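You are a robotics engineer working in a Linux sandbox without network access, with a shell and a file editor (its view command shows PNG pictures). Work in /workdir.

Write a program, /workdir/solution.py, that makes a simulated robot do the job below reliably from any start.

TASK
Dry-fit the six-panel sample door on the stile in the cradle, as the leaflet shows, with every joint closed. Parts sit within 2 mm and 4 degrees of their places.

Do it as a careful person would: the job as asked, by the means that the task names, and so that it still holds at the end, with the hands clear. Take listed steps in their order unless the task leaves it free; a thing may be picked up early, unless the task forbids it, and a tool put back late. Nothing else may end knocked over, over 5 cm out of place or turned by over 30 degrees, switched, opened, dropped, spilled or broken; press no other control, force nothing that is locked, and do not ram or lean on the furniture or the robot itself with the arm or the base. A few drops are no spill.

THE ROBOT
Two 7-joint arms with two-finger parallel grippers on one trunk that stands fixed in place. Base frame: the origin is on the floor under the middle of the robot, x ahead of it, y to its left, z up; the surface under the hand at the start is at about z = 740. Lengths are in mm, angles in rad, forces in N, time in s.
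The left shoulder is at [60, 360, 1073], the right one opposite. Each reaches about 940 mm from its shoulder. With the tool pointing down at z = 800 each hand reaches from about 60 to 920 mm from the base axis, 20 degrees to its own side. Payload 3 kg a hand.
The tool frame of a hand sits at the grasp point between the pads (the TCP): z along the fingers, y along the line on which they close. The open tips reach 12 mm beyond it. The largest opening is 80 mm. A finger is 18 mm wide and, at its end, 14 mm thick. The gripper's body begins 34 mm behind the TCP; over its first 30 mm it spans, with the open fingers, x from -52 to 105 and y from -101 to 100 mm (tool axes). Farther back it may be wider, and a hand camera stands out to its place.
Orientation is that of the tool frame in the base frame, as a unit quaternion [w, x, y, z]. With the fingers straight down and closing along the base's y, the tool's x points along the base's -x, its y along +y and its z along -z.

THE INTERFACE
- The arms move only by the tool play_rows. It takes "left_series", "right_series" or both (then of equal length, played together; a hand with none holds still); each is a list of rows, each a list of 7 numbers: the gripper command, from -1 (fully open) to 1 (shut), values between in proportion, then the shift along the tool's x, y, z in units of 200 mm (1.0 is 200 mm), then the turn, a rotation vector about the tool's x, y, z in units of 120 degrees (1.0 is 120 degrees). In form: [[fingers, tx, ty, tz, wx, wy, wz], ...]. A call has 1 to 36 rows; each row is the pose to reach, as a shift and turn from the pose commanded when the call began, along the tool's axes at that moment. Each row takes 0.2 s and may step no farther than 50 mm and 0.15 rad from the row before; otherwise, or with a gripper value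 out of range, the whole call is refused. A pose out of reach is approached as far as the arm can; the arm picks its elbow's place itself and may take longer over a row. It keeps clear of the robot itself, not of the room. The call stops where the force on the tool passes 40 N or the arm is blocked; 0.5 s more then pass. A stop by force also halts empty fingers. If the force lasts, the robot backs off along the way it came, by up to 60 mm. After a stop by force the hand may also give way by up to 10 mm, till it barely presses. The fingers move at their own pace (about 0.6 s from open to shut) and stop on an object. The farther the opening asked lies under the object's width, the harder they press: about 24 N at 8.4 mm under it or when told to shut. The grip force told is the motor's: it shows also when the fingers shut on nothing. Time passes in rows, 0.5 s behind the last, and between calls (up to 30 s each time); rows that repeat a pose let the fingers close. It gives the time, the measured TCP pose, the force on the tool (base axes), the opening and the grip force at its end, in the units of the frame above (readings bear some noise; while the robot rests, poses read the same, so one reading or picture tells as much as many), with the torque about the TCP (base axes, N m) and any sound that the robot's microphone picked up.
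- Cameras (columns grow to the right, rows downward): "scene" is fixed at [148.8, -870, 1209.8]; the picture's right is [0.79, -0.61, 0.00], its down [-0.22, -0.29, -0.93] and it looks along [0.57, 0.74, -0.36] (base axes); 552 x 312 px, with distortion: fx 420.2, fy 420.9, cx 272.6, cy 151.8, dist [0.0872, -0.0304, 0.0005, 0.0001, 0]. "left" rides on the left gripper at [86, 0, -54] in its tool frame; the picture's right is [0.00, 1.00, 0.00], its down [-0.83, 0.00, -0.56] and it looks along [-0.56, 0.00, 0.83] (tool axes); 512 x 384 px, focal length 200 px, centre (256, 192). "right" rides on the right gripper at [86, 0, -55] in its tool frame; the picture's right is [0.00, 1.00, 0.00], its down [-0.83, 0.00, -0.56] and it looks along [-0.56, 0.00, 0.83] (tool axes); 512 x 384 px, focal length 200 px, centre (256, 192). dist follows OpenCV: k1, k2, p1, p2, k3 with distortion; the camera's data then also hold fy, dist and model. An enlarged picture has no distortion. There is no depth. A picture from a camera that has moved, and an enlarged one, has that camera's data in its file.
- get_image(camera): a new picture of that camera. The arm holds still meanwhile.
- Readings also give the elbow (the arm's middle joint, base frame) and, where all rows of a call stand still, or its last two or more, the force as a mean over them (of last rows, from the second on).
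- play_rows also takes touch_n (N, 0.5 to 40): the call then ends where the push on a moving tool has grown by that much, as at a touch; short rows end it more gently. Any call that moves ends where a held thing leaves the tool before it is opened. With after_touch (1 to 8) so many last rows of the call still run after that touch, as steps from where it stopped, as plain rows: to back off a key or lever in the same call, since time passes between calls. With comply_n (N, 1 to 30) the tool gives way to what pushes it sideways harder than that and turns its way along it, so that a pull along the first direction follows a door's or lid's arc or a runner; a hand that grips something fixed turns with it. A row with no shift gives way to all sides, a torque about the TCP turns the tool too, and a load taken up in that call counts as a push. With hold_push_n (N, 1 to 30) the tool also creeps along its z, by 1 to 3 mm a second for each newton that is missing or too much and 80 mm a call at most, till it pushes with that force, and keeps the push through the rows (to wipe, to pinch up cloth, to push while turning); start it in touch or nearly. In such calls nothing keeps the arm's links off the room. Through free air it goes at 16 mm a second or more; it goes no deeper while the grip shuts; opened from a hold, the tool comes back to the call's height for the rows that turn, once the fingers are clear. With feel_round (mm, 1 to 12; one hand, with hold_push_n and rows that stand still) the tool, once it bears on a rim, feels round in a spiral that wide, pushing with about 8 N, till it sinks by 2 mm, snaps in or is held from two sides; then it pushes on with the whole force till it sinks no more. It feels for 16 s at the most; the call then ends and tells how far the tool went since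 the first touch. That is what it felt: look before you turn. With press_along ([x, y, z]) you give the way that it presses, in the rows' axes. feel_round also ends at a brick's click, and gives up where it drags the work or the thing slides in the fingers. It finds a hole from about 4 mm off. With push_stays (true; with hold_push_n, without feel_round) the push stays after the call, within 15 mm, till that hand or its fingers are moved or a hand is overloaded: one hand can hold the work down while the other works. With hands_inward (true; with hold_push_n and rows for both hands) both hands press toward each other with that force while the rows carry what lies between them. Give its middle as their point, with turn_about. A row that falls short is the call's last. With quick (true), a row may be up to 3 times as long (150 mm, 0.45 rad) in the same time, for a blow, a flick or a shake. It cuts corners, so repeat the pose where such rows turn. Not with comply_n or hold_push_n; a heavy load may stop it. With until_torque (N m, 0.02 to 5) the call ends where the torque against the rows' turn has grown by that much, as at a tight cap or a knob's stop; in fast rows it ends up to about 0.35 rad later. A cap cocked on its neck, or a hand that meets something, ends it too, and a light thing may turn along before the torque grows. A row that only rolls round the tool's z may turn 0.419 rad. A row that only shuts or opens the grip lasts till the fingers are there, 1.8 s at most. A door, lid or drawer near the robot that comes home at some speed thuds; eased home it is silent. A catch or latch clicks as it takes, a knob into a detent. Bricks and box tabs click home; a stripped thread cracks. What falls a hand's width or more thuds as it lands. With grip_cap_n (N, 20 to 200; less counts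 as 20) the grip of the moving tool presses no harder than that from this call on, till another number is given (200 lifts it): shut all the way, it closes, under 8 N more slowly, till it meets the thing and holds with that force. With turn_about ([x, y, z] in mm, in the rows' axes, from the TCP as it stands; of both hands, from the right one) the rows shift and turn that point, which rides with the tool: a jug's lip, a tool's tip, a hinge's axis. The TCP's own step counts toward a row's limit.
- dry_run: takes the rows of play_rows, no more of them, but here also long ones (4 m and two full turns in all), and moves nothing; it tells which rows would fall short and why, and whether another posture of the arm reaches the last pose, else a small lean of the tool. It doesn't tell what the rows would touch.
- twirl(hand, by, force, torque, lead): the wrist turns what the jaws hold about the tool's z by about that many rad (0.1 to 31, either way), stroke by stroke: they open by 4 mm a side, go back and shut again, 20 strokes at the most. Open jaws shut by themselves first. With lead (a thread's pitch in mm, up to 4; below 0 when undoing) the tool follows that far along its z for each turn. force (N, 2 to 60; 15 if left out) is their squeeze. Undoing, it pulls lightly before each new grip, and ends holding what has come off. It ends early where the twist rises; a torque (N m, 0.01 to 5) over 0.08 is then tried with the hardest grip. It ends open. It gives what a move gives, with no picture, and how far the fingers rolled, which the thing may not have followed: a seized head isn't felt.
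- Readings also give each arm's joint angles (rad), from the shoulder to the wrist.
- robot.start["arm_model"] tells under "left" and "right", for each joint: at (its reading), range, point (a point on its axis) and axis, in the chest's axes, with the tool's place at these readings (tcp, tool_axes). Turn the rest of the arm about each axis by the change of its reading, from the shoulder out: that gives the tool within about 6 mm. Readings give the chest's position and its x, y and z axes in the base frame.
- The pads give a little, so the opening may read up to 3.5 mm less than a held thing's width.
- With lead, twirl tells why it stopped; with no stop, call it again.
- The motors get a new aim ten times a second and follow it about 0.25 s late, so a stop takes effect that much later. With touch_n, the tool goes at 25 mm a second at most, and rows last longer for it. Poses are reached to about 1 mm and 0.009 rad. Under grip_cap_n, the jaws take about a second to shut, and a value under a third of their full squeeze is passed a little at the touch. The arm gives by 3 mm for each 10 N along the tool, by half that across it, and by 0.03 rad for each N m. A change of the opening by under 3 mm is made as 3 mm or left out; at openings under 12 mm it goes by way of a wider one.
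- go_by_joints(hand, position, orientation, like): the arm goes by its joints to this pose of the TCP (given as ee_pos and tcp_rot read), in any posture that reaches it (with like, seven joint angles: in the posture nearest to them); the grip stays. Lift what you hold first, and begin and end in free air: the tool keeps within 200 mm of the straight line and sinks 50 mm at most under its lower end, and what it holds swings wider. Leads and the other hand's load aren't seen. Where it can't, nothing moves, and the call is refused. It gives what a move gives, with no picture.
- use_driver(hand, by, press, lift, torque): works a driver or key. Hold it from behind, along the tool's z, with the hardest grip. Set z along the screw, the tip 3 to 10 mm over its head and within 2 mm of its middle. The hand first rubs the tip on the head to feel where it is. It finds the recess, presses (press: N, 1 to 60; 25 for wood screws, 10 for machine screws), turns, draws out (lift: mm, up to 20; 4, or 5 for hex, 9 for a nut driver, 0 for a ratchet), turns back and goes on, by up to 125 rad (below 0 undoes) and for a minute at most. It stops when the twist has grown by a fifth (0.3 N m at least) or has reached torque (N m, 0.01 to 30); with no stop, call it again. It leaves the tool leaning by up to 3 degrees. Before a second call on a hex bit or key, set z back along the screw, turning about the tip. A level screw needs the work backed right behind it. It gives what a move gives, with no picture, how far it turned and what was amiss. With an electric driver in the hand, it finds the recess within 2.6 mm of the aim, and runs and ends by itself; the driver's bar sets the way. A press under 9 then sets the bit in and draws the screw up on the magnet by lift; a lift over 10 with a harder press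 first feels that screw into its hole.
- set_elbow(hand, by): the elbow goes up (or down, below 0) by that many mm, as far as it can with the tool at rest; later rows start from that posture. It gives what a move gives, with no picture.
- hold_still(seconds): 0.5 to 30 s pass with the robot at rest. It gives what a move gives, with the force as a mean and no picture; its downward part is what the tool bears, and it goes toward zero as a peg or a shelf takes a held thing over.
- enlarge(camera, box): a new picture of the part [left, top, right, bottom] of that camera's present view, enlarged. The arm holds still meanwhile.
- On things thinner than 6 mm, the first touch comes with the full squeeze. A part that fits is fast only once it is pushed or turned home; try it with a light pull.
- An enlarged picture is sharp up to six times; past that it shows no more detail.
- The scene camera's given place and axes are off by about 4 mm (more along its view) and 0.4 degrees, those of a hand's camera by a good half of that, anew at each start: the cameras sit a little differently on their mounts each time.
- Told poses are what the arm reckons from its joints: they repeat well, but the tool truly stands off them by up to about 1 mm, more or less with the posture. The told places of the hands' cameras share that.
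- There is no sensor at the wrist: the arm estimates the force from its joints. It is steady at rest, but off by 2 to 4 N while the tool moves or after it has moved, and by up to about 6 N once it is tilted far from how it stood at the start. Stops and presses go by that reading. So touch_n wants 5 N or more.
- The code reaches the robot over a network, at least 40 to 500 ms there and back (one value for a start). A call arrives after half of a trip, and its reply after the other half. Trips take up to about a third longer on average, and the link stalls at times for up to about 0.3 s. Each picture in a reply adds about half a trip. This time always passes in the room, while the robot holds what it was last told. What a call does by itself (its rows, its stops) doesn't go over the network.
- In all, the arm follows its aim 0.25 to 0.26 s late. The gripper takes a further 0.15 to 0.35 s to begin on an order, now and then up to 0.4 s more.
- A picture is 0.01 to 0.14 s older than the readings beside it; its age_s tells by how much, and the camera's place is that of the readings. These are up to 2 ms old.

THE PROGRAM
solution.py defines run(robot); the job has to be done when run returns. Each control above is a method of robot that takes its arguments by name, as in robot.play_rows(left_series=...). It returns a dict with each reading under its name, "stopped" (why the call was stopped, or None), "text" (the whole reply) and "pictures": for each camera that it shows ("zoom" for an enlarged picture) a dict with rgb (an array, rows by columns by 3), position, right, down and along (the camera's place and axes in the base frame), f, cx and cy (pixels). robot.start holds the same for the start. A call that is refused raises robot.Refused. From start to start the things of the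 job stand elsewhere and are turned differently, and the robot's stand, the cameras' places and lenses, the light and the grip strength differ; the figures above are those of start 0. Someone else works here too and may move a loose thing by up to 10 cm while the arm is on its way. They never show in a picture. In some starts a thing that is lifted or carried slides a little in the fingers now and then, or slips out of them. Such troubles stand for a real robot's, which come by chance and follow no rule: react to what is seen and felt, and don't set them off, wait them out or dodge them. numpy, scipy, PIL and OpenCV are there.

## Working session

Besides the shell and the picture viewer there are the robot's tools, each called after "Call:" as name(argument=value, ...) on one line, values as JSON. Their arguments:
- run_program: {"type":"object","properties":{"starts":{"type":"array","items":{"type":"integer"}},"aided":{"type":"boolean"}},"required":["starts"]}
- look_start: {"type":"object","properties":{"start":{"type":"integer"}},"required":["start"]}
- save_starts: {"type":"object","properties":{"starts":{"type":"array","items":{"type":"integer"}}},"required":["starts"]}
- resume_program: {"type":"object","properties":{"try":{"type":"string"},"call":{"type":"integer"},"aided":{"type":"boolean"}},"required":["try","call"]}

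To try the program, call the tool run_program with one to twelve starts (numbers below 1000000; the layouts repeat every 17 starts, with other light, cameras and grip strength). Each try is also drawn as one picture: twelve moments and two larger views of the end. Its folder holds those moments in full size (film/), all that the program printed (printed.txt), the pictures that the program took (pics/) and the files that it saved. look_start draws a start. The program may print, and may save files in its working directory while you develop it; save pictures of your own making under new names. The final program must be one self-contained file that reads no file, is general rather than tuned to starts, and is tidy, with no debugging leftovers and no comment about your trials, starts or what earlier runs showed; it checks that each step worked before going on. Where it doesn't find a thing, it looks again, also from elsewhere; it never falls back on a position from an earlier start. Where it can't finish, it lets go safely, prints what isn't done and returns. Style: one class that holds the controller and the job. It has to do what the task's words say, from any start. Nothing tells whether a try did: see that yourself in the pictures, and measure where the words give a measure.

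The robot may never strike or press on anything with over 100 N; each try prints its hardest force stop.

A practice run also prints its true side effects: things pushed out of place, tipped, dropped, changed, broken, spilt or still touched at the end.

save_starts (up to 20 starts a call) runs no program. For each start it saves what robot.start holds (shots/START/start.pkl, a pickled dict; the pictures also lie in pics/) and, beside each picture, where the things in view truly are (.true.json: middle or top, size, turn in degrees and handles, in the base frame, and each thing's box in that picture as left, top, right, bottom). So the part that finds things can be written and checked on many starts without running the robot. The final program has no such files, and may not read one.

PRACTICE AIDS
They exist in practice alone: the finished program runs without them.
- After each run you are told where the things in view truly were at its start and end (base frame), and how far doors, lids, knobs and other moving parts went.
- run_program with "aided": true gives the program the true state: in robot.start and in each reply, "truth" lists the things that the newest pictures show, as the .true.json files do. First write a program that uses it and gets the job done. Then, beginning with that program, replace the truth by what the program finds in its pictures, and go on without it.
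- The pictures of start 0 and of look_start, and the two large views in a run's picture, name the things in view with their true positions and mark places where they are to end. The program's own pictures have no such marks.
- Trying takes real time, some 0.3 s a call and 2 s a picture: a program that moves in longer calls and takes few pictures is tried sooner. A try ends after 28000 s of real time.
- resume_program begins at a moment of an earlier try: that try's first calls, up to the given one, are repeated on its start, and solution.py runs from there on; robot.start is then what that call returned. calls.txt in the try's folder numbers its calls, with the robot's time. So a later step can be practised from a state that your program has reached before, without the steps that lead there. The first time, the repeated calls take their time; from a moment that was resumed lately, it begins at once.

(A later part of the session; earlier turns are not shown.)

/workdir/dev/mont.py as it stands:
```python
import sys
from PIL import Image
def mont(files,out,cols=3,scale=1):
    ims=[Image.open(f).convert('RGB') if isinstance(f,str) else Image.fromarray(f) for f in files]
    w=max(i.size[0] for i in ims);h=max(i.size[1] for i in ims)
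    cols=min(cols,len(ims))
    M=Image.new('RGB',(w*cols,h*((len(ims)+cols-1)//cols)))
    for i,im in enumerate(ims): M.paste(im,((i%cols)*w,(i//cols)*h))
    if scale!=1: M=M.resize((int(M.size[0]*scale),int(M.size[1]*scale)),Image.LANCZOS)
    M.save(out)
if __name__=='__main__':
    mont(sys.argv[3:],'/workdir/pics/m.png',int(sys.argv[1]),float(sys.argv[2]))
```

Call:
run_program(starts=[0,13,15,16], aided=true)

```text
start 0: the program ran to its end; ended at 68 s after 75 calls; force stops 0; side effects: none; picture: runs/009_start0/film.png
truly, at the start (base frame, mm): door stile middle [712.0, 0.0, 756.0], turned -89.0 degrees; bottom door rail middle [887.0, 172.0, 757.0], turned -177.0 degrees; lock door rail middle [770.0, 90.0, 764.0], turned -171.0 degrees; frieze door rail middle [635.0, 213.0, 751.0], turned -63.0 degrees; top door rail middle [743.0, 44.0, 755.0], turned 116.0 degrees; medium raised panel middle [767.0, -366.0, 779.0], turned -115.0 degrees; medium raised panel middle [716.0, -475.0, 779.0], turned -115.0 degrees; medium muntin middle [602.0, -130.0, 753.0], turned -141.0 degrees; long raised panel middle [693.0, -348.0, 779.0], turned -115.0 degrees; long raised panel middle [791.0, -493.0, 779.0], turned -115.0 degrees; long muntin middle [574.0, 104.0, 753.0], turned -141.0 degrees; short raised panel middle [642.0, -456.0, 779.0], turned -115.0 degrees; short raised panel middle [842.0, -384.0, 779.0], turned -115.0 degrees; short muntin middle [620.0, -26.0, 753.0], turned 136.0 degrees; door stile middle [820.0, 0.0, 768.0], turned -90.0 degrees; panel holder middle [742.0, -420.0, 754.0], turned -115.0 degrees
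truly, at the end (base frame, mm): door stile middle [712.0, 0.0, 756.0], turned -89.0 degrees; bottom door rail middle [887.0, 172.0, 757.0], turned -177.0 degrees; lock door rail middle [770.0, 90.0, 764.0], turned -171.0 degrees; frieze door rail middle [635.0, 213.0, 751.0], turned -63.0 degrees; top door rail middle [743.0, 44.0, 755.0], turned 116.0 degrees; medium raised panel middle [767.0, -366.0, 779.0], turned -115.0 degrees; medium raised panel middle [716.0, -475.0, 779.0], turned -115.0 degrees; medium muntin middle [602.0, -130.0, 753.0], turned -141.0 degrees; long raised panel middle [693.0, -348.0, 779.0], turned -115.0 degrees; long raised panel middle [791.0, -493.0, 779.0], turned -115.0 degrees; long muntin middle [574.0, 104.0, 753.0], turned -141.0 degrees; short raised panel middle [642.0, -456.0, 779.0], turned -115.0 degrees; short raised panel middle [842.0, -384.0, 779.0], turned -115.0 degrees; short muntin middle [620.0, -26.0, 753.0], turned 136.0 degrees; door stile middle [820.0, 0.0, 768.0], turned -90.0 degrees
go off 2.2 [ 0.02  0.   -0.02  0.    0.01 -0.   -0.  ] None

start 13: the program ran to its end; ended at 55 s after 75 calls; force stops 0; side effects: none; picture: runs/009_start13/film.png
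truly, at the start (base frame, mm): door stile middle [682.0, 73.0, 756.0], turned -90.0 degrees; bottom door rail middle [586.0, 221.0, 751.0], turned -7.0 degrees; lock door rail middle [813.0, 397.0, 753.0], turned -25.0 degrees; frieze door rail middle [888.0, 419.0, 758.0], turned 134.0 degrees; top door rail middle [830.0, 129.0, 768.0], turned -91.0 degrees; medium raised panel middle [703.0, -226.0, 779.0], turned -89.0 degrees; medium raised panel middle [706.0, -346.0, 779.0], turned -89.0 degrees; medium muntin middle [746.0, -29.0, 753.0], turned -86.0 degrees; long raised panel middle [629.0, -243.0, 779.0], turned -89.0 degrees; long raised panel middle [781.0, -329.0, 779.0], turned -89.0 degrees; long muntin middle [595.0, 119.0, 753.0], turned -141.0 degrees; short raised panel middle [632.0, -363.0, 779.0], turned -89.0 degrees; short raised panel middle [778.0, -209.0, 779.0], turned -89.0 degrees; short muntin middle [583.0, -8.0, 753.0], turned 11.0 degrees; door stile middle [911.0, 136.0, 756.0], turned 91.0 degrees; panel holder middle [705.0, -286.0, 754.0], turned -89.0 degrees
truly, at the end (base frame, mm): door stile middle [682.0, 73.0, 756.0], turned -90.0 degrees; bottom door rail middle [586.0, 221.0, 751.0], turned -7.0 degrees; lock door rail middle [813.0, 397.0, 753.0], turned -25.0 degrees; frieze door rail middle [888.0, 419.0, 758.0], turned 134.0 degrees; top door rail middle [830.0, 129.0, 768.0], turned -91.0 degrees; medium raised panel middle [703.0, -226.0, 779.0], turned -89.0 degrees; medium raised panel middle [706.0, -346.0, 779.0], turned -89.0 degrees; medium muntin middle [746.0, -29.0, 753.0], turned -86.0 degrees; long raised panel middle [629.0, -243.0, 779.0], turned -89.0 degrees; long raised panel middle [781.0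, -329.0, 779.0], turned -89.0 degrees; long muntin middle [595.0, 119.0, 753.0], turned -141.0 degrees; short raised panel middle [632.0, -363.0, 779.0], turned -89.0 degrees; short raised panel middle [778.0, -209.0, 779.0], turned -89.0 degrees; short muntin middle [583.0, -8.0, 753.0], turned 11.0 degrees; door stile middle [911.0, 136.0, 756.0], turned 91.0 degrees; rail holder middle [667.0, 428.0, 754.0], turned -97.0 degrees

start 15: the program ran to its end; ended at 55 s after 75 calls; force stops 0; side effects: none; picture: runs/009_start15/film.png
truly, at the start (base frame, mm): door stile middle [723.0, 30.0, 756.0], turned -89.0 degrees; bottom door rail middle [622.0, 346.0, 831.0], turned -88.0 degrees; lock door rail middle [935.0, 438.0, 751.0], turned 75.0 degrees; frieze door rail middle [709.0, 556.0, 751.0], turned 127.0 degrees; top door rail middle [758.0, 560.0, 774.0], turned -53.0 degrees; medium raised panel middle [738.0, -277.0, 779.0], turned -99.0 degrees; medium raised panel middle [719.0, -395.0, 779.0], turned -99.0 degrees; medium muntin middle [548.0, -267.0, 753.0], turned 90.0 degrees; long raised panel middle [661.0, -280.0, 779.0], turned -99.0 degrees; long raised panel middle [796.0, -392.0, 779.0], turned -99.0 degrees; long muntin middle [635.0, 84.0, 753.0], turned -57.0 degrees; short raised panel middle [643.0, -398.0, 779.0], turned -99.0 degrees; short raised panel middle [814.0, -273.0, 779.0], turned -99.0 degrees; short muntin middle [572.0, -129.0, 753.0], turned -158.0 degrees; door stile middle [756.0, 142.0, 751.0], turned -90.0 degrees; rail holder middle [666.0, 393.0, 754.0], turned -88.0 degrees
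truly, at the end (base frame, mm): door stile middle [723.0, 30.0, 756.0], turned -89.0 degrees; bottom door rail middle [622.0, 346.0, 831.0], turned -88.0 degrees; lock door rail middle [935.0, 438.0, 751.0], turned 75.0 degrees; frieze door rail middle [709.0, 556.0, 751.0], turned 127.0 degrees; top door rail middle [758.0, 560.0, 774.0], turned -53.0 degrees; medium raised panel middle [738.0, -277.0, 779.0], turned -99.0 degrees; medium raised panel middle [719.0, -395.0, 779.0], turned -99.0 degrees; medium muntin middle [548.0, -267.0, 753.0], turned 90.0 degrees; long raised panel middle [661.0, -280.0, 779.0], turned -99.0 degrees; long raised panel middle [796.0, -392.0, 779.0], turned -99.0 degrees; long muntin middle [635.0, 84.0, 753.0], turned -57.0 degrees; short raised panel middle [643.0, -398.0, 779.0], turned -99.0 degrees; short raised panel middle [814.0, -273.0, 779.0], turned -99.0 degrees; short muntin middle [572.0, -129.0, 753.0], turned -158.0 degrees; door stile middle [756.0, 142.0, 751.0], turned -90.0 degrees; rail holder middle [666.0, 393.0, 754.0], turned -88.0 degrees
go off 2.1 [-0.02  0.    0.01 -0.    0.    0.01 -0.  ] None

start 16: the program ran to its end; ended at 76 s after 75 calls; force stops 0; side effects: none; picture: runs/009_start16/film.png
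truly, at the start (base frame, mm): door stile middle [716.0, 200.0, 756.0], turned -90.0 degrees; bottom door rail middle [615.0, 207.0, 751.0], turned -118.0 degrees; lock door rail middle [777.0, 644.0, 751.0], turned 179.0 degrees; frieze door rail middle [539.0, 411.0, 751.0], turned 74.0 degrees; top door rail middle [805.0, 465.0, 751.0], turned -53.0 degrees; medium raised panel middle [665.0, -95.0, 779.0], turned -90.0 degrees; medium raised panel middle [665.0, -215.0, 779.0], turned -90.0 degrees; medium muntin middle [645.0, 31.0, 753.0], turned 89.0 degrees; long raised panel middle [590.0, -110.0, 779.0], turned -90.0 degrees; long raised panel middle [740.0, -200.0, 779.0], turned -90.0 degrees; long muntin middle [604.0, 346.0, 753.0], turned 20.0 degrees; short raised panel middle [590.0, -230.0, 779.0], turned -90.0 degrees; short raised panel middle [740.0, -80.0, 779.0], turned -90.0 degrees; short muntin middle [663.0, 246.0, 753.0], turned -2.0 degrees; door stile middle [896.0, 218.0, 766.0], turned -134.0 degrees; panel holder middle [665.0, -155.0, 754.0], turned -90.0 degrees
truly, at the end (base frame, mm): door stile middle [716.0, 200.0, 756.0], turned -90.0 degrees; bottom door rail middle [615.0, 207.0, 751.0], turned -118.0 degrees; lock door rail middle [777.0, 644.0, 751.0], turned 179.0 degrees; frieze door rail middle [539.0, 411.0, 751.0], turned 74.0 degrees; top door rail middle [805.0, 465.0, 751.0], turned -53.0 degrees; medium raised panel middle [665.0, -95.0, 779.0], turned -90.0 degrees; medium raised panel middle [665.0, -215.0, 779.0], turned -90.0 degrees; medium muntin middle [645.0, 31.0, 753.0], turned 89.0 degrees; long raised panel middle [590.0, -110.0, 779.0], turned -90.0 degrees; long raised panel middle [740.0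, -200.0, 779.0], turned -90.0 degrees; long muntin middle [604.0, 346.0, 753.0], turned 20.0 degrees; short raised panel middle [590.0, -230.0, 779.0], turned -90.0 degrees; short raised panel middle [740.0, -80.0, 779.0], turned -90.0 degrees; short muntin middle [663.0, 246.0, 753.0], turned -2.0 degrees; door stile middle [896.0, 218.0, 766.0], turned -134.0 degrees
```

```bash
du -sh /workdir/runs/* | tail -4
```

```text
57M	/workdir/runs/009_start0
55M	/workdir/runs/009_start13
54M	/workdir/runs/009_start15
55M	/workdir/runs/009_start16
```

```bash
cd /workdir; python3 - <<'E'
import sys,pickle; sys.path.insert(0,'dev')
from mont import mont
V=pickle.load(open('runs/009_start13/survey.pkl','rb'))
mont([V[i]['pics'][0]['rgb'] for i in (0,1,4,5,7,11)],'pics/a.png',3,1)
out=[]
for s,i in ((0,5),(13,4),(15,4),(16,4)):
    V=pickle.load(open(f'runs/009_start{s}/survey.pkl','rb'))
    import numpy as np
    p=[x['rgb'] for x in V[i]['pics'][1:]]
    out.append(np.vstack([np.hstack(p[:2]),np.hstack(p[2:])])[:560])
mont(out,'pics/b.png',2,.9)
print({k:v for k,v in V[4]['pics'][2].items() if k!='rgb'})
E
```

```text
{'position': array([ 809.4,  349.7, 1060.7]), 'right': array([-1.7e-03, -1.0e+00, -9.0e-04]), 'down': array([-0.9456,  0.0013,  0.3254]), 'along': array([-0.3254,  0.0014, -0.9456]), 'f': 400.1, 'cx': 0.0, 'cy': 384.0, 'age_s': 0.106}
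```

View /workdir/pics/a.png

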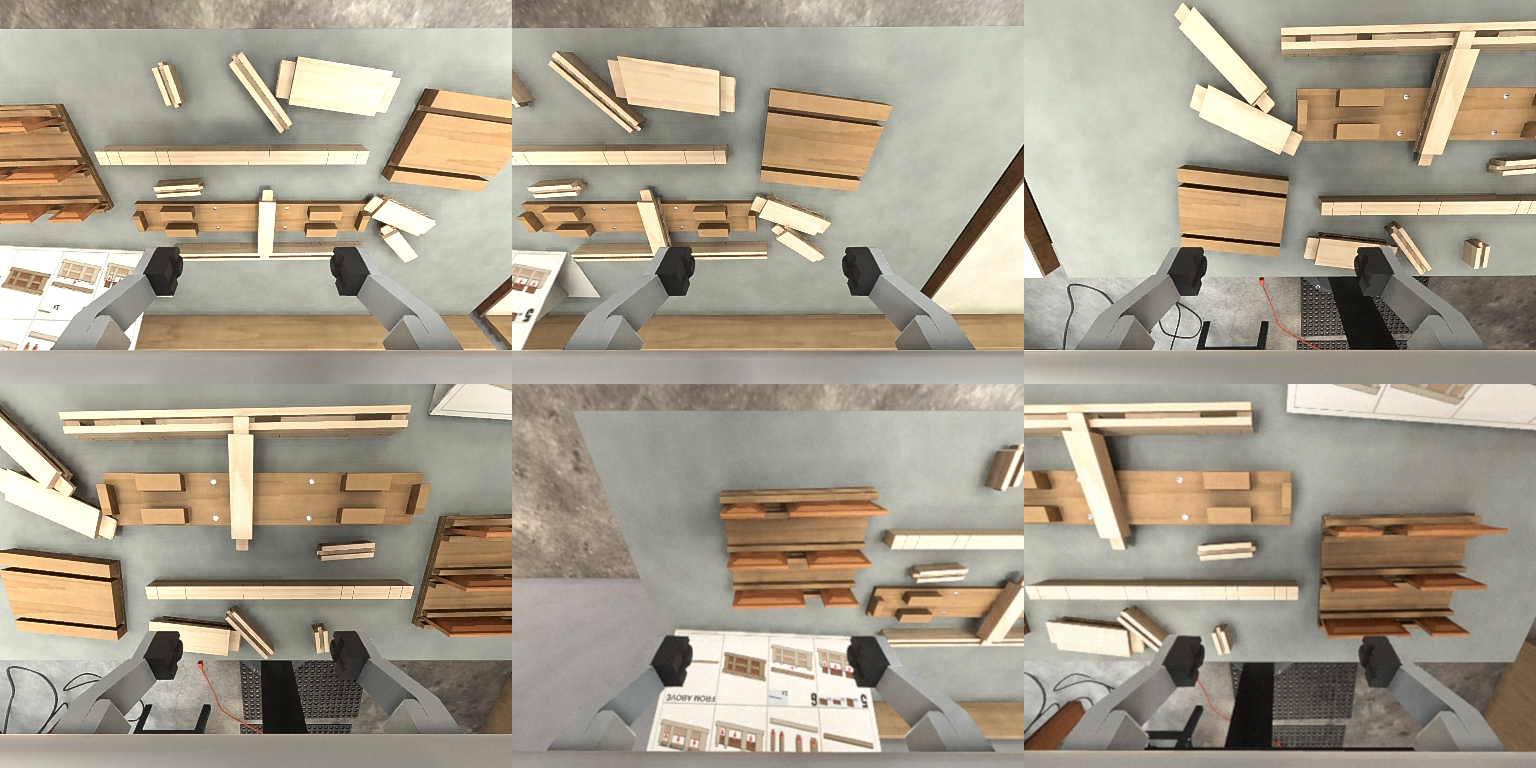

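View /workdir/pics/b.png

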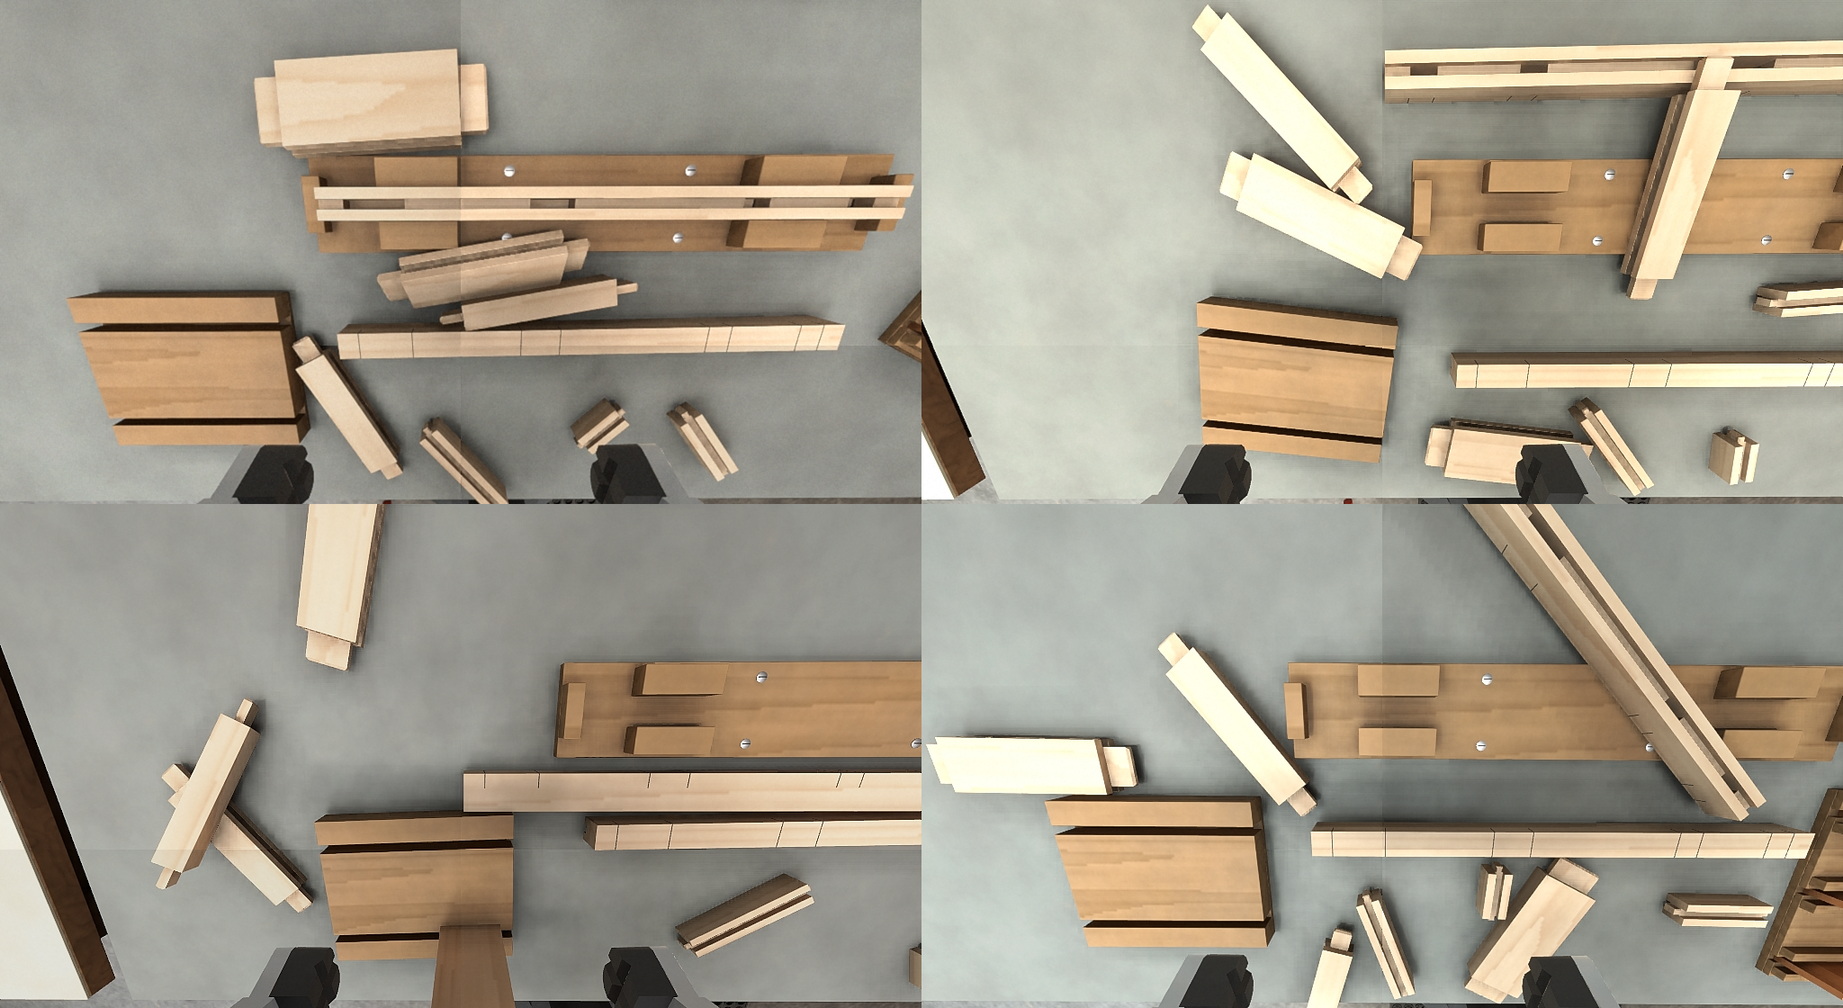

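Call:
run_program(starts=[18,2,20,4,22,6,24,8,26,10,28,12], aided=true)

```text
start 18: the program ran to its end; ended at 65 s after 75 calls; force stops 0; side effects: none; picture: runs/010_start18/film.png
truly, at the start (base frame, mm): door stile middle [715.0, 100.0, 756.0], turned -90.0 degrees; bottom door rail middle [870.0, 540.0, 768.0], turned 5.0 degrees; lock door rail middle [844.0, 376.0, 751.0], turned -95.0 degrees; frieze door rail middle [537.0, 235.0, 751.0], turned -100.0 degrees; top door rail middle [607.0, 580.0, 751.0], turned 107.0 degrees; medium raised panel middle [665.0, -195.0, 779.0], turned -90.0 degrees; medium raised panel middle [665.0, -315.0, 779.0], turned -90.0 degrees; medium muntin middle [545.0, -255.0, 753.0], turned -89.0 degrees; long raised panel middle [590.0, -210.0, 779.0], turned -90.0 degrees; long raised panel middle [740.0, -300.0, 779.0], turned -90.0 degrees; long muntin middle [544.0, 326.0, 753.0], turned -79.0 degrees; short raised panel middle [590.0, -330.0, 779.0], turned -90.0 degrees; short raised panel middle [740.0, -180.0, 779.0], turned -90.0 degrees; short muntin middle [569.0, -21.0, 753.0], turned -138.0 degrees; door stile middle [658.0, 100.0, 756.0], turned -91.0 degrees; panel holder middle [665.0, -255.0, 754.0], turned -90.0 degrees
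truly, at the end (base frame, mm): door stile middle [715.0, 100.0, 756.0], turned -90.0 degrees; bottom door rail middle [870.0, 540.0, 768.0], turned 5.0 degrees; lock door rail middle [844.0, 376.0, 751.0], turned -95.0 degrees; frieze door rail middle [537.0, 235.0, 751.0], turned -100.0 degrees; top door rail middle [607.0, 580.0, 751.0], turned 107.0 degrees; medium raised panel middle [665.0, -195.0, 779.0], turned -90.0 degrees; medium raised panel middle [665.0, -315.0, 779.0], turned -90.0 degrees; medium muntin middle [545.0, -255.0, 753.0], turned -89.0 degrees; long raised panel middle [590.0, -210.0, 779.0], turned -90.0 degrees; long raised panel middle [740.0, -300.0, 779.0], turned -90.0 degrees; long muntin middle [544.0, 326.0, 753.0], turned -79.0 degrees; short raised panel middle [590.0, -330.0, 779.0], turned -90.0 degrees; short raised panel middle [740.0, -180.0, 779.0], turned -90.0 degrees; short muntin middle [569.0, -21.0, 753.0], turned -138.0 degrees; door stile middle [658.0, 100.0, 756.0], turned -91.0 degrees; rail holder middle [680.0, 445.0, 754.0], turned -90.0 degrees

start 2: the program ran to its end; ended at 49 s after 75 calls; force stops 0; side effects: none; picture: runs/010_start2/film.png
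truly, at the start (base frame, mm): door stile middle [709.0, 124.0, 756.0], turned -92.0 degrees; bottom door rail middle [638.0, 467.0, 779.0], turned 71.0 degrees; lock door rail middle [715.0, 648.0, 751.0], turned 72.0 degrees; frieze door rail middle [912.0, 433.0, 751.0], turned -9.0 degrees; top door rail middle [882.0, 339.0, 757.0], turned 71.0 degrees; medium raised panel middle [764.0, -236.0, 779.0], turned -121.0 degrees; medium raised panel middle [702.0, -339.0, 779.0], turned -121.0 degrees; medium muntin middle [626.0, 78.0, 753.0], turned -177.0 degrees; long raised panel middle [692.0, -211.0, 779.0], turned -121.0 degrees; long raised panel middle [774.0, -365.0, 779.0], turned -121.0 degrees; long muntin middle [613.0, 293.0, 753.0], turned -5.0 degrees; short raised panel middle [630.0, -314.0, 779.0], turned -121.0 degrees; short raised panel middle [836.0, -262.0, 779.0], turned -121.0 degrees; short muntin middle [585.0, 208.0, 753.0], turned 100.0 degrees; door stile middle [820.0, 100.0, 768.0], turned -90.0 degrees; rail holder middle [696.0, 441.0, 754.0], turned -90.0 degrees
truly, at the end (base frame, mm): door stile middle [709.0, 124.0, 756.0], turned -92.0 degrees; bottom door rail middle [638.0, 467.0, 779.0], turned 71.0 degrees; lock door rail middle [715.0, 648.0, 751.0], turned 72.0 degrees; frieze door rail middle [912.0, 433.0, 751.0], turned -9.0 degrees; top door rail middle [882.0, 339.0, 757.0], turned 71.0 degrees; medium raised panel middle [764.0, -236.0, 779.0], turned -121.0 degrees; medium raised panel middle [702.0, -339.0, 779.0], turned -121.0 degrees; medium muntin middle [626.0, 78.0, 753.0], turned -177.0 degrees; long raised panel middle [692.0, -211.0, 779.0], turned -121.0 degrees; long raised panel middle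 [774.0, -365.0, 779.0], turned -121.0 degrees; long muntin middle [613.0, 293.0, 753.0], turned -5.0 degrees; short raised panel middle [630.0, -314.0, 779.0], turned -121.0 degrees; short raised panel middle [836.0, -262.0, 779.0], turned -121.0 degrees; short muntin middle [585.0, 208.0, 753.0], turned 100.0 degrees; door stile middle [820.0, 100.0, 768.0], turned -90.0 degrees

start 20: the program ran to its end; ended at 50 s after 75 calls; force stops 0; side effects: none; picture: runs/010_start20/film.png
truly, at the start (base frame, mm): door stile middle [759.0, 83.0, 756.0], turned -86.0 degrees; bottom door rail middle [563.0, 500.0, 751.0], turned -174.0 degrees; lock door rail middle [785.0, 295.0, 787.0], turned -131.0 degrees; frieze door rail middle [658.0, 315.0, 751.0], turned -62.0 degrees; top door rail middle [837.0, 549.0, 751.0], turned 8.0 degrees; medium raised panel middle [760.0, -241.0, 779.0], turned -105.0 degrees; medium raised panel middle [728.0, -357.0, 779.0], turned -105.0 degrees; medium muntin middle [611.0, 125.0, 753.0], turned 51.0 degrees; long raised panel middle [684.0, -236.0, 779.0], turned -105.0 degrees; long raised panel middle [804.0, -363.0, 779.0], turned -105.0 degrees; long muntin middle [628.0, 233.0, 753.0], turned 27.0 degrees; short raised panel middle [652.0, -352.0, 779.0], turned -105.0 degrees; short raised panel middle [836.0, -247.0, 779.0], turned -105.0 degrees; short muntin middle [658.0, -62.0, 753.0], turned 86.0 degrees; door stile middle [820.0, 100.0, 768.0], turned -90.0 degrees; rail holder middle [680.0, 445.0, 754.0], turned -90.0 degrees
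truly, at the end (base frame, mm): door stile middle [759.0, 83.0, 756.0], turned -86.0 degrees; bottom door rail middle [563.0, 500.0, 751.0], turned -174.0 degrees; lock door rail middle [785.0, 295.0, 787.0], turned -131.0 degrees; frieze door rail middle [658.0, 315.0, 751.0], turned -62.0 degrees; top door rail middle [837.0, 549.0, 751.0], turned 8.0 degrees; medium raised panel middle [760.0, -241.0, 779.0], turned -105.0 degrees; medium raised panel middle [728.0, -357.0, 779.0], turned -105.0 degrees; medium muntin middle [611.0, 125.0, 753.0], turned 51.0 degrees; long raised panel middle [684.0, -236.0, 779.0], turned -105.0 degrees; long raised panel middle [804.0, -363.0, 779.0], turned -105.0 degrees; long muntin middle [628.0, 233.0, 753.0], turned 27.0 degrees; short raised panel middle [652.0, -352.0, 779.0], turned -105.0 degrees; short raised panel middle [836.0, -247.0, 779.0], turned -105.0 degrees; short muntin middle [658.0, -62.0, 753.0], turned 86.0 degrees; door stile middle [820.0, 100.0, 768.0], turned -90.0 degrees; rail holder middle [680.0, 445.0, 754.0], turned -90.0 degrees

start 4: the program ran to its end; ended at 65 s after 75 calls; force stops 0; side effects: none; picture: runs/010_start4/film.png
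truly, at the start (base frame, mm): door stile middle [755.0, 150.0, 756.0], turned -93.0 degrees; bottom door rail middle [716.0, 626.0, 751.0], turned 87.0 degrees; lock door rail middle [903.0, 434.0, 751.0], turned -111.0 degrees; frieze door rail middle [781.0, 668.0, 751.0], turned -105.0 degrees; top door rail middle [587.0, 340.0, 751.0], turned -83.0 degrees; medium raised panel middle [726.0, -177.0, 779.0], turned -128.0 degrees; medium raised panel middle [652.0, -272.0, 779.0], turned -128.0 degrees; medium muntin middle [632.0, 219.0, 753.0], turned -106.0 degrees; long raised panel middle [658.0, -143.0, 779.0], turned -128.0 degrees; long raised panel middle [721.0, -306.0, 779.0], turned -128.0 degrees; long muntin middle [656.0, 81.0, 753.0], turned 129.0 degrees; short raised panel middle [584.0, -237.0, 779.0], turned -128.0 degrees; short raised panel middle [795.0, -212.0, 779.0], turned -128.0 degrees; short muntin middle [585.0, -25.0, 753.0], turned -111.0 degrees; door stile middle [820.0, 150.0, 768.0], turned -90.0 degrees; rail holder middle [680.0, 495.0, 754.0], turned -90.0 degrees
truly, at the end (base frame, mm): door stile middle [755.0, 150.0, 756.0], turned -93.0 degrees; bottom door rail middle [716.0, 626.0, 751.0], turned 87.0 degrees; lock door rail middle [903.0, 434.0, 751.0], turned -111.0 degrees; frieze door rail middle [781.0, 668.0, 751.0], turned -105.0 degrees; top door rail middle [587.0, 340.0, 751.0], turned -83.0 degrees; medium raised panel middle [726.0, -177.0, 779.0], turned -128.0 degrees; medium raised panel middle [652.0, -272.0, 779.0], turned -128.0 degrees; medium muntin middle [632.0, 219.0, 753.0], turned -106.0 degrees; long raised panel middle [658.0, -143.0, 779.0], turned -128.0 degrees; long raised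 panel middle [721.0, -306.0, 779.0], turned -128.0 degrees; long muntin middle [656.0, 81.0, 753.0], turned 129.0 degrees; short raised panel middle [584.0, -237.0, 779.0], turned -128.0 degrees; short raised panel middle [795.0, -212.0, 779.0], turned -128.0 degrees; short muntin middle [585.0, -25.0, 753.0], turned -111.0 degrees; door stile middle [820.0, 150.0, 768.0], turned -90.0 degrees; rail holder middle [680.0, 495.0, 754.0], turned -90.0 degrees
go off 2.5 [-0.05 -0.    0.05  0.   -0.01 -0.    0.  ] None
go off 2.1 [ 0.02  0.   -0.02 -0.    0.01  0.   -0.01] None

start 22: the program ran to its end; ended at 52 s after 75 calls; force stops 0; side effects: none; picture: runs/010_start22/film.png
truly, at the start (base frame, mm): door stile middle [715.0, 100.0, 756.0], turned -90.0 degrees; bottom door rail middle [645.0, 72.0, 751.0], turned 10.0 degrees; lock door rail middle [782.0, 354.0, 758.0], turned -30.0 degrees; frieze door rail middle [636.0, 413.0, 779.0], turned 36.0 degrees; top door rail middle [866.0, 500.0, 751.0], turned 63.0 degrees; medium raised panel middle [648.0, -262.0, 779.0], turned -59.0 degrees; medium raised panel middle [710.0, -365.0, 779.0], turned -59.0 degrees; medium muntin middle [648.0, 294.0, 753.0], turned -76.0 degrees; long raised panel middle [591.0, -314.0, 779.0], turned -59.0 degrees; long raised panel middle [766.0, -313.0, 779.0], turned -59.0 degrees; long muntin middle [564.0, 83.0, 753.0], turned -88.0 degrees; short raised panel middle [653.0, -416.0, 779.0], turned -59.0 degrees; short raised panel middle [704.0, -210.0, 779.0], turned -59.0 degrees; short muntin middle [660.0, -94.0, 753.0], turned 127.0 degrees; door stile middle [883.0, 127.0, 756.0], turned -86.0 degrees; panel holder middle [679.0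, -313.0, 754.0], turned -59.0 degrees
truly, at the end (base frame, mm): door stile middle [715.0, 100.0, 756.0], turned -90.0 degrees; bottom door rail middle [645.0, 72.0, 751.0], turned 10.0 degrees; lock door rail middle [782.0, 354.0, 758.0], turned -30.0 degrees; frieze door rail middle [636.0, 413.0, 779.0], turned 36.0 degrees; top door rail middle [866.0, 500.0, 751.0], turned 63.0 degrees; medium raised panel middle [648.0, -262.0, 779.0], turned -59.0 degrees; medium raised panel middle [710.0, -365.0, 779.0], turned -59.0 degrees; medium muntin middle [648.0, 294.0, 753.0], turned -76.0 degrees; long raised panel middle [591.0, -314.0, 779.0], turned -59.0 degrees; long raised panel middle [766.0, -313.0, 779.0], turned -59.0 degrees; long muntin middle [564.0, 83.0, 753.0], turned -88.0 degrees; short raised panel middle [653.0, -416.0, 779.0], turned -59.0 degrees; short raised panel middle [704.0, -210.0, 779.0], turned -59.0 degrees; short muntin middle [660.0, -94.0, 753.0], turned 127.0 degrees; door stile middle [883.0, 127.0, 756.0], turned -86.0 degrees; rail holder middle [680.0, 445.0, 754.0], turned -90.0 degrees

start 6: the program ran to its end; ended at 43 s after 75 calls; force stops 0; side effects: none; picture: runs/010_start6/film.png
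truly, at the start (base frame, mm): door stile middle [765.0, 0.0, 756.0], turned -90.0 degrees; bottom door rail middle [672.0, 555.0, 751.0], turned 177.0 degrees; lock door rail middle [918.0, 352.0, 751.0], turned -67.0 degrees; frieze door rail middle [591.0, 401.0, 751.0], turned 125.0 degrees; top door rail middle [651.0, 50.0, 751.0], turned -96.0 degrees; medium raised panel middle [715.0, -295.0, 779.0], turned -90.0 degrees; medium raised panel middle [715.0, -415.0, 779.0], turned -90.0 degrees; medium muntin middle [713.0, 108.0, 753.0], turned 100.0 degrees; long raised panel middle [640.0, -310.0, 779.0], turned -90.0 degrees; long raised panel middle [790.0, -400.0, 779.0], turned -90.0 degrees; long muntin middle [671.0, -169.0, 753.0], turned -163.0 degrees; short raised panel middle [640.0, -430.0, 779.0], turned -90.0 degrees; short raised panel middle [790.0, -280.0, 779.0], turned -90.0 degrees; short muntin middle [883.0, 241.0, 753.0], turned -178.0 degrees; door stile middle [870.0, 0.0, 768.0], turned -90.0 degrees; panel holder middle [715.0, -355.0, 754.0], turned -90.0 degrees
truly, at the end (base frame, mm): door stile middle [765.0, 0.0, 756.0], turned -90.0 degrees; bottom door rail middle [672.0, 555.0, 751.0], turned 177.0 degrees; lock door rail middle [918.0, 352.0, 751.0], turned -67.0 degrees; frieze door rail middle [591.0, 401.0, 751.0], turned 125.0 degrees; top door rail middle [651.0, 50.0, 751.0], turned -96.0 degrees; medium raised panel middle [715.0, -295.0, 779.0], turned -90.0 degrees; medium raised panel middle [715.0, -415.0, 779.0], turned -90.0 degrees; medium muntin middle [713.0, 108.0, 753.0], turned 100.0 degrees; long raised panel middle [640.0, -310.0, 779.0], turned -90.0 degrees; long raised panel middle [790.0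, -400.0, 779.0], turned -90.0 degrees; long muntin middle [671.0, -169.0, 753.0], turned -163.0 degrees; short raised panel middle [640.0, -430.0, 779.0], turned -90.0 degrees; short raised panel middle [790.0, -280.0, 779.0], turned -90.0 degrees; short muntin middle [883.0, 241.0, 753.0], turned -178.0 degrees; door stile middle [870.0, 0.0, 768.0], turned -90.0 degrees

start 24: the program ran to its end; ended at 45 s after 75 calls; force stops 0; side effects: none; picture: runs/010_start24/film.png
truly, at the start (base frame, mm): door stile middle [715.0, 100.0, 756.0], turned -90.0 degrees; bottom door rail middle [552.0, 209.0, 751.0], turned 58.0 degrees; lock door rail middle [666.0, 237.0, 751.0], turned -8.0 degrees; frieze door rail middle [570.0, 521.0, 751.0], turned 132.0 degrees; top door rail middle [697.0, 580.0, 751.0], turned -116.0 degrees; medium raised panel middle [665.0, -195.0, 779.0], turned -90.0 degrees; medium raised panel middle [665.0, -315.0, 779.0], turned -90.0 degrees; medium muntin middle [593.0, 87.0, 753.0], turned -133.0 degrees; long raised panel middle [590.0, -210.0, 779.0], turned -90.0 degrees; long raised panel middle [740.0, -300.0, 779.0], turned -90.0 degrees; long muntin middle [878.0, 72.0, 753.0], turned -84.0 degrees; short raised panel middle [590.0, -330.0, 779.0], turned -90.0 degrees; short raised panel middle [740.0, -180.0, 779.0], turned -90.0 degrees; short muntin middle [664.0, 67.0, 753.0], turned -92.0 degrees; door stile middle [820.0, 100.0, 768.0], turned -90.0 degrees; panel holder middle [665.0, -255.0, 754.0], turned -90.0 degrees
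truly, at the end (base frame, mm): door stile middle [715.0, 100.0, 756.0], turned -90.0 degrees; bottom door rail middle [552.0, 209.0, 751.0], turned 58.0 degrees; lock door rail middle [666.0, 237.0, 751.0], turned -8.0 degrees; frieze door rail middle [570.0, 521.0, 751.0], turned 132.0 degrees; top door rail middle [697.0, 580.0, 751.0], turned -116.0 degrees; medium raised panel middle [665.0, -195.0, 779.0], turned -90.0 degrees; medium raised panel middle [665.0, -315.0, 779.0], turned -90.0 degrees; medium muntin middle [593.0, 87.0, 753.0], turned -133.0 degrees; long raised panel middle [590.0, -210.0, 779.0], turned -90.0 degrees; long raised panel middle [740.0, -300.0, 779.0], turned -90.0 degrees; long muntin middle [878.0, 72.0, 753.0], turned -84.0 degrees; short raised panel middle [590.0, -330.0, 779.0], turned -90.0 degrees; short raised panel middle [740.0, -180.0, 779.0], turned -90.0 degrees; short muntin middle [664.0, 67.0, 753.0], turned -92.0 degrees; door stile middle [820.0, 100.0, 768.0], turned -90.0 degrees; rail holder middle [680.0, 445.0, 754.0], turned -90.0 degrees

start 8: the program ran to its end; ended at 44 s after 75 calls; force stops 0; side effects: none; picture: runs/010_start8/film.png
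truly, at the start (base frame, mm): door stile middle [715.0, 150.0, 756.0], turned -90.0 degrees; bottom door rail middle [808.0, 463.0, 751.0], turned 21.0 degrees; lock door rail middle [545.0, 379.0, 751.0], turned -134.0 degrees; frieze door rail middle [548.0, 294.0, 751.0], turned 39.0 degrees; top door rail middle [587.0, 602.0, 751.0], turned -32.0 degrees; medium raised panel middle [665.0, -145.0, 779.0], turned -90.0 degrees; medium raised panel middle [665.0, -265.0, 779.0], turned -90.0 degrees; medium muntin middle [612.0, 91.0, 753.0], turned 50.0 degrees; long raised panel middle [590.0, -160.0, 779.0], turned -90.0 degrees; long raised panel middle [740.0, -250.0, 779.0], turned -90.0 degrees; long muntin middle [637.0, 239.0, 753.0], turned 125.0 degrees; short raised panel middle [590.0, -280.0, 779.0], turned -90.0 degrees; short raised panel middle [740.0, -130.0, 779.0], turned -90.0 degrees; short muntin middle [552.0, -16.0, 753.0], turned -151.0 degrees; door stile middle [820.0, 150.0, 768.0], turned -90.0 degrees; panel holder middle [665.0, -205.0, 754.0], turned -90.0 degrees
truly, at the end (base frame, mm): door stile middle [715.0, 150.0, 756.0], turned -90.0 degrees; bottom door rail middle [808.0, 463.0, 751.0], turned 21.0 degrees; lock door rail middle [545.0, 379.0, 751.0], turned -134.0 degrees; frieze door rail middle [548.0, 294.0, 751.0], turned 39.0 degrees; top door rail middle [587.0, 602.0, 751.0], turned -32.0 degrees; medium raised panel middle [665.0, -145.0, 779.0], turned -90.0 degrees; medium raised panel middle [665.0, -265.0, 779.0], turned -90.0 degrees; medium muntin middle [612.0, 91.0, 753.0], turned 50.0 degrees; long raised panel middle [590.0, -160.0, 779.0], turned -90.0 degrees; long raised panel middle [740.0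, -250.0, 779.0], turned -90.0 degrees; long muntin middle [637.0, 239.0, 753.0], turned 125.0 degrees; short raised panel middle [590.0, -280.0, 779.0], turned -90.0 degrees; short raised panel middle [740.0, -130.0, 779.0], turned -90.0 degrees; short muntin middle [552.0, -16.0, 753.0], turned -151.0 degrees; door stile middle [820.0, 150.0, 768.0], turned -90.0 degrees; rail holder middle [680.0, 495.0, 754.0], turned -90.0 degrees

start 26: the program ran to its end; ended at 62 s after 75 calls; force stops 0; side effects: none; picture: runs/010_start26/film.png
truly, at the start (base frame, mm): door stile middle [751.0, -14.0, 756.0], turned -91.0 degrees; bottom door rail middle [930.0, 357.0, 751.0], turned -151.0 degrees; lock door rail middle [559.0, 348.0, 751.0], turned -14.0 degrees; frieze door rail middle [552.0, 228.0, 751.0], turned 146.0 degrees; top door rail middle [711.0, 493.0, 751.0], turned -115.0 degrees; medium raised panel middle [743.0, -349.0, 779.0], turned -81.0 degrees; medium raised panel middle [762.0, -468.0, 779.0], turned -81.0 degrees; medium muntin middle [669.0, -169.0, 753.0], turned -170.0 degrees; long raised panel middle [672.0, -376.0, 779.0], turned -81.0 degrees; long raised panel middle [834.0, -442.0, 779.0], turned -81.0 degrees; long muntin middle [632.0, 40.0, 753.0], turned 25.0 degrees; short raised panel middle [690.0, -494.0, 779.0], turned -81.0 degrees; short raised panel middle [815.0, -323.0, 779.0], turned -81.0 degrees; short muntin middle [615.0, -92.0, 753.0], turned -53.0 degrees; door stile middle [878.0, -55.0, 756.0], turned -89.0 degrees; panel holder middle [753.0, -409.0, 754.0], turned -81.0 degrees
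truly, at the end (base frame, mm): door stile middle [751.0, -14.0, 756.0], turned -91.0 degrees; bottom door rail middle [930.0, 357.0, 751.0], turned -151.0 degrees; lock door rail middle [559.0, 348.0, 751.0], turned -14.0 degrees; frieze door rail middle [552.0, 228.0, 751.0], turned 146.0 degrees; top door rail middle [711.0, 493.0, 751.0], turned -115.0 degrees; medium raised panel middle [743.0, -349.0, 779.0], turned -81.0 degrees; medium raised panel middle [762.0, -468.0, 779.0], turned -81.0 degrees; medium muntin middle [669.0, -169.0, 753.0], turned -170.0 degrees; long raised panel middle [672.0, -376.0, 779.0], turned -81.0 degrees; long raised panel middle [834.0, -442.0, 779.0], turned -81.0 degrees; long muntin middle [632.0, 40.0, 753.0], turned 25.0 degrees; short raised panel middle [690.0, -494.0, 779.0], turned -81.0 degrees; short raised panel middle [815.0, -323.0, 779.0], turned -81.0 degrees; short muntin middle [615.0, -92.0, 753.0], turned -53.0 degrees; door stile middle [878.0, -55.0, 756.0], turned -89.0 degrees

start 10: the program ran to its end; ended at 51 s after 75 calls; force stops 0; side effects: none; picture: runs/010_start10/film.png
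truly, at the start (base frame, mm): door stile middle [734.0, 118.0, 756.0], turned -88.0 degrees; bottom door rail middle [561.0, 208.0, 751.0], turned 149.0 degrees; lock door rail middle [642.0, 678.0, 751.0], turned -24.0 degrees; frieze door rail middle [860.0, 513.0, 751.0], turned -145.0 degrees; top door rail middle [565.0, 343.0, 751.0], turned -84.0 degrees; medium raised panel middle [649.0, -177.0, 779.0], turned -91.0 degrees; medium raised panel middle [647.0, -297.0, 779.0], turned -91.0 degrees; medium muntin middle [617.0, 16.0, 753.0], turned 80.0 degrees; long raised panel middle [574.0, -191.0, 779.0], turned -91.0 degrees; long raised panel middle [722.0, -283.0, 779.0], turned -91.0 degrees; long muntin middle [649.0, 183.0, 753.0], turned 79.0 degrees; short raised panel middle [572.0, -311.0, 779.0], turned -91.0 degrees; short raised panel middle [724.0, -163.0, 779.0], turned -91.0 degrees; short muntin middle [905.0, 185.0, 753.0], turned 157.0 degrees; door stile middle [820.0, 150.0, 768.0], turned -90.0 degrees; panel holder middle [648.0, -237.0, 754.0], turned -91.0 degrees
truly, at the end (base frame, mm): door stile middle [734.0, 118.0, 756.0], turned -88.0 degrees; bottom door rail middle [561.0, 208.0, 751.0], turned 149.0 degrees; lock door rail middle [642.0, 678.0, 751.0], turned -24.0 degrees; frieze door rail middle [860.0, 513.0, 751.0], turned -145.0 degrees; top door rail middle [565.0, 343.0, 751.0], turned -84.0 degrees; medium raised panel middle [649.0, -177.0, 779.0], turned -91.0 degrees; medium raised panel middle [647.0, -297.0, 779.0], turned -91.0 degrees; medium muntin middle [617.0, 16.0, 753.0], turned 80.0 degrees; long raised panel middle [574.0, -191.0, 779.0], turned -91.0 degrees; long raised panel middle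 [722.0, -283.0, 779.0], turned -91.0 degrees; long muntin middle [649.0, 183.0, 753.0], turned 79.0 degrees; short raised panel middle [572.0, -311.0, 779.0], turned -91.0 degrees; short raised panel middle [724.0, -163.0, 779.0], turned -91.0 degrees; short muntin middle [905.0, 185.0, 753.0], turned 157.0 degrees; door stile middle [820.0, 150.0, 768.0], turned -90.0 degrees; rail holder middle [680.0, 495.0, 754.0], turned -90.0 degrees

start 28: the program ran to its end; ended at 44 s after 75 calls; force stops 0; side effects: none; picture: runs/010_start28/film.png
truly, at the start (base frame, mm): door stile middle [696.0, 47.0, 756.0], turned -92.0 degrees; bottom door rail middle [916.0, 314.0, 751.0], turned 3.0 degrees; lock door rail middle [729.0, 291.0, 751.0], turned -83.0 degrees; frieze door rail middle [803.0, 386.0, 751.0], turned -162.0 degrees; top door rail middle [686.0, 593.0, 755.0], turned -5.0 degrees; medium raised panel middle [739.0, -258.0, 779.0], turned -76.0 degrees; medium raised panel middle [767.0, -375.0, 779.0], turned -76.0 degrees; medium muntin middle [584.0, 197.0, 753.0], turned -24.0 degrees; long raised panel middle [669.0, -291.0, 779.0], turned -76.0 degrees; long raised panel middle [836.0, -342.0, 779.0], turned -76.0 degrees; long muntin middle [562.0, 332.0, 753.0], turned 91.0 degrees; short raised panel middle [698.0, -407.0, 779.0], turned -76.0 degrees; short raised panel middle [808.0, -226.0, 779.0], turned -76.0 degrees; short muntin middle [762.0, -44.0, 753.0], turned -122.0 degrees; door stile middle [820.0, 50.0, 768.0], turned -90.0 degrees; rail holder middle [662.0, 403.0, 754.0], turned -92.0 degrees
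truly, at the end (base frame, mm): door stile middle [696.0, 47.0, 756.0], turned -92.0 degrees; bottom door rail middle [916.0, 314.0, 751.0], turned 3.0 degrees; lock door rail middle [729.0, 291.0, 751.0], turned -83.0 degrees; frieze door rail middle [803.0, 386.0, 751.0], turned -162.0 degrees; top door rail middle [686.0, 593.0, 755.0], turned -5.0 degrees; medium raised panel middle [739.0, -258.0, 779.0], turned -76.0 degrees; medium raised panel middle [767.0, -375.0, 779.0], turned -76.0 degrees; medium muntin middle [584.0, 197.0, 753.0], turned -24.0 degrees; long raised panel middle [669.0, -291.0, 779.0], turned -76.0 degrees; long raised panel middle [836.0, -342.0, 779.0], turned -76.0 degrees; long muntin middle [562.0, 332.0, 753.0], turned 91.0 degrees; short raised panel middle [698.0, -407.0, 779.0], turned -76.0 degrees; short raised panel middle [808.0, -226.0, 779.0], turned -76.0 degrees; short muntin middle [762.0, -44.0, 753.0], turned -122.0 degrees; door stile middle [820.0, 50.0, 768.0], turned -90.0 degrees; rail holder middle [662.0, 403.0, 754.0], turned -92.0 degrees

start 12: the program ran to its end; ended at 59 s after 75 calls; force stops 0; side effects: none; picture: runs/010_start12/film.png
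truly, at the start (base frame, mm): door stile middle [715.0, 150.0, 756.0], turned -90.0 degrees; bottom door rail middle [559.0, 218.0, 751.0], turned 78.0 degrees; lock door rail middle [807.0, 479.0, 751.0], turned -12.0 degrees; frieze door rail middle [605.0, 327.0, 751.0], turned 168.0 degrees; top door rail middle [877.0, 355.0, 756.0], turned 8.0 degrees; medium raised panel middle [665.0, -145.0, 779.0], turned -90.0 degrees; medium raised panel middle [665.0, -265.0, 779.0], turned -90.0 degrees; medium muntin middle [599.0, -11.0, 753.0], turned 14.0 degrees; long raised panel middle [590.0, -160.0, 779.0], turned -90.0 degrees; long raised panel middle [740.0, -250.0, 779.0], turned -90.0 degrees; long muntin middle [876.0, 63.0, 753.0], turned 90.0 degrees; short raised panel middle [590.0, -280.0, 779.0], turned -90.0 degrees; short raised panel middle [740.0, -130.0, 779.0], turned -90.0 degrees; short muntin middle [914.0, 171.0, 753.0], turned 102.0 degrees; door stile middle [820.0, 150.0, 768.0], turned -90.0 degrees; panel holder middle [665.0, -205.0, 754.0], turned -90.0 degrees
truly, at the end (base frame, mm): door stile middle [715.0, 150.0, 756.0], turned -90.0 degrees; bottom door rail middle [559.0, 218.0, 751.0], turned 78.0 degrees; lock door rail middle [807.0, 479.0, 751.0], turned -12.0 degrees; frieze door rail middle [605.0, 327.0, 751.0], turned 168.0 degrees; top door rail middle [877.0, 355.0, 756.0], turned 8.0 degrees; medium raised panel middle [665.0, -145.0, 779.0], turned -90.0 degrees; medium raised panel middle [665.0, -265.0, 779.0], turned -90.0 degrees; medium muntin middle [599.0, -11.0, 753.0], turned 14.0 degrees; long raised panel middle [590.0, -160.0, 779.0], turned -90.0 degrees; long raised panel middle [740.0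, -250.0, 779.0], turned -90.0 degrees; long muntin middle [876.0, 63.0, 753.0], turned 90.0 degrees; short raised panel middle [590.0, -280.0, 779.0], turned -90.0 degrees; short raised panel middle [740.0, -130.0, 779.0], turned -90.0 degrees; short muntin middle [914.0, 171.0, 753.0], turned 102.0 degrees; door stile middle [820.0, 150.0, 768.0], turned -90.0 degrees; rail holder middle [680.0, 495.0, 754.0], turned -90.0 degrees
```

Call:
run_program(starts=[31], aided=true)

```text
start 31: the program ran to its end; ended at 54 s after 75 calls; force stops 0; side effects: none; picture: runs/011_start31/film.png
truly, at the start (base frame, mm): door stile middle [693.0, 230.0, 756.0], turned -90.0 degrees; bottom door rail middle [614.0, 662.0, 751.0], turned 97.0 degrees; lock door rail middle [780.0, 479.0, 757.0], turned -3.0 degrees; frieze door rail middle [559.0, 518.0, 751.0], turned -6.0 degrees; top door rail middle [754.0, 261.0, 751.0], turned -4.0 degrees; medium raised panel middle [681.0, -126.0, 779.0], turned -69.0 degrees; medium raised panel middle [724.0, -237.0, 779.0], turned -69.0 degrees; medium muntin middle [618.0, 174.0, 753.0], turned -76.0 degrees; long raised panel middle [616.0, -167.0, 779.0], turned -69.0 degrees; long raised panel middle [789.0, -196.0, 779.0], turned -69.0 degrees; long muntin middle [583.0, 349.0, 753.0], turned -87.0 degrees; short raised panel middle [660.0, -279.0, 779.0], turned -69.0 degrees; short raised panel middle [745.0, -84.0, 779.0], turned -69.0 degrees; short muntin middle [548.0, 170.0, 753.0], turned 133.0 degrees; door stile middle [820.0, 200.0, 768.0], turned -90.0 degrees; panel holder middle [702.0, -182.0, 754.0], turned -69.0 degrees
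truly, at the end (base frame, mm): door stile middle [693.0, 230.0, 756.0], turned -90.0 degrees; bottom door rail middle [614.0, 662.0, 751.0], turned 97.0 degrees; lock door rail middle [780.0, 479.0, 757.0], turned -3.0 degrees; frieze door rail middle [559.0, 518.0, 751.0], turned -6.0 degrees; top door rail middle [754.0, 261.0, 751.0], turned -4.0 degrees; medium raised panel middle [681.0, -126.0, 779.0], turned -69.0 degrees; medium raised panel middle [724.0, -237.0, 779.0], turned -69.0 degrees; medium muntin middle [618.0, 174.0, 753.0], turned -76.0 degrees; long raised panel middle [616.0, -167.0, 779.0], turned -69.0 degrees; long raised panel middle [789.0, -196.0, 779.0], turned -69.0 degrees; long muntin middle [583.0, 349.0, 753.0], turned -87.0 degrees; short raised panel middle [660.0, -279.0, 779.0], turned -69.0 degrees; short raised panel middle [745.0, -84.0, 779.0], turned -69.0 degrees; short muntin middle [548.0, 170.0, 753.0], turned 133.0 degrees; door stile middle [820.0, 200.0, 768.0], turned -90.0 degrees
```

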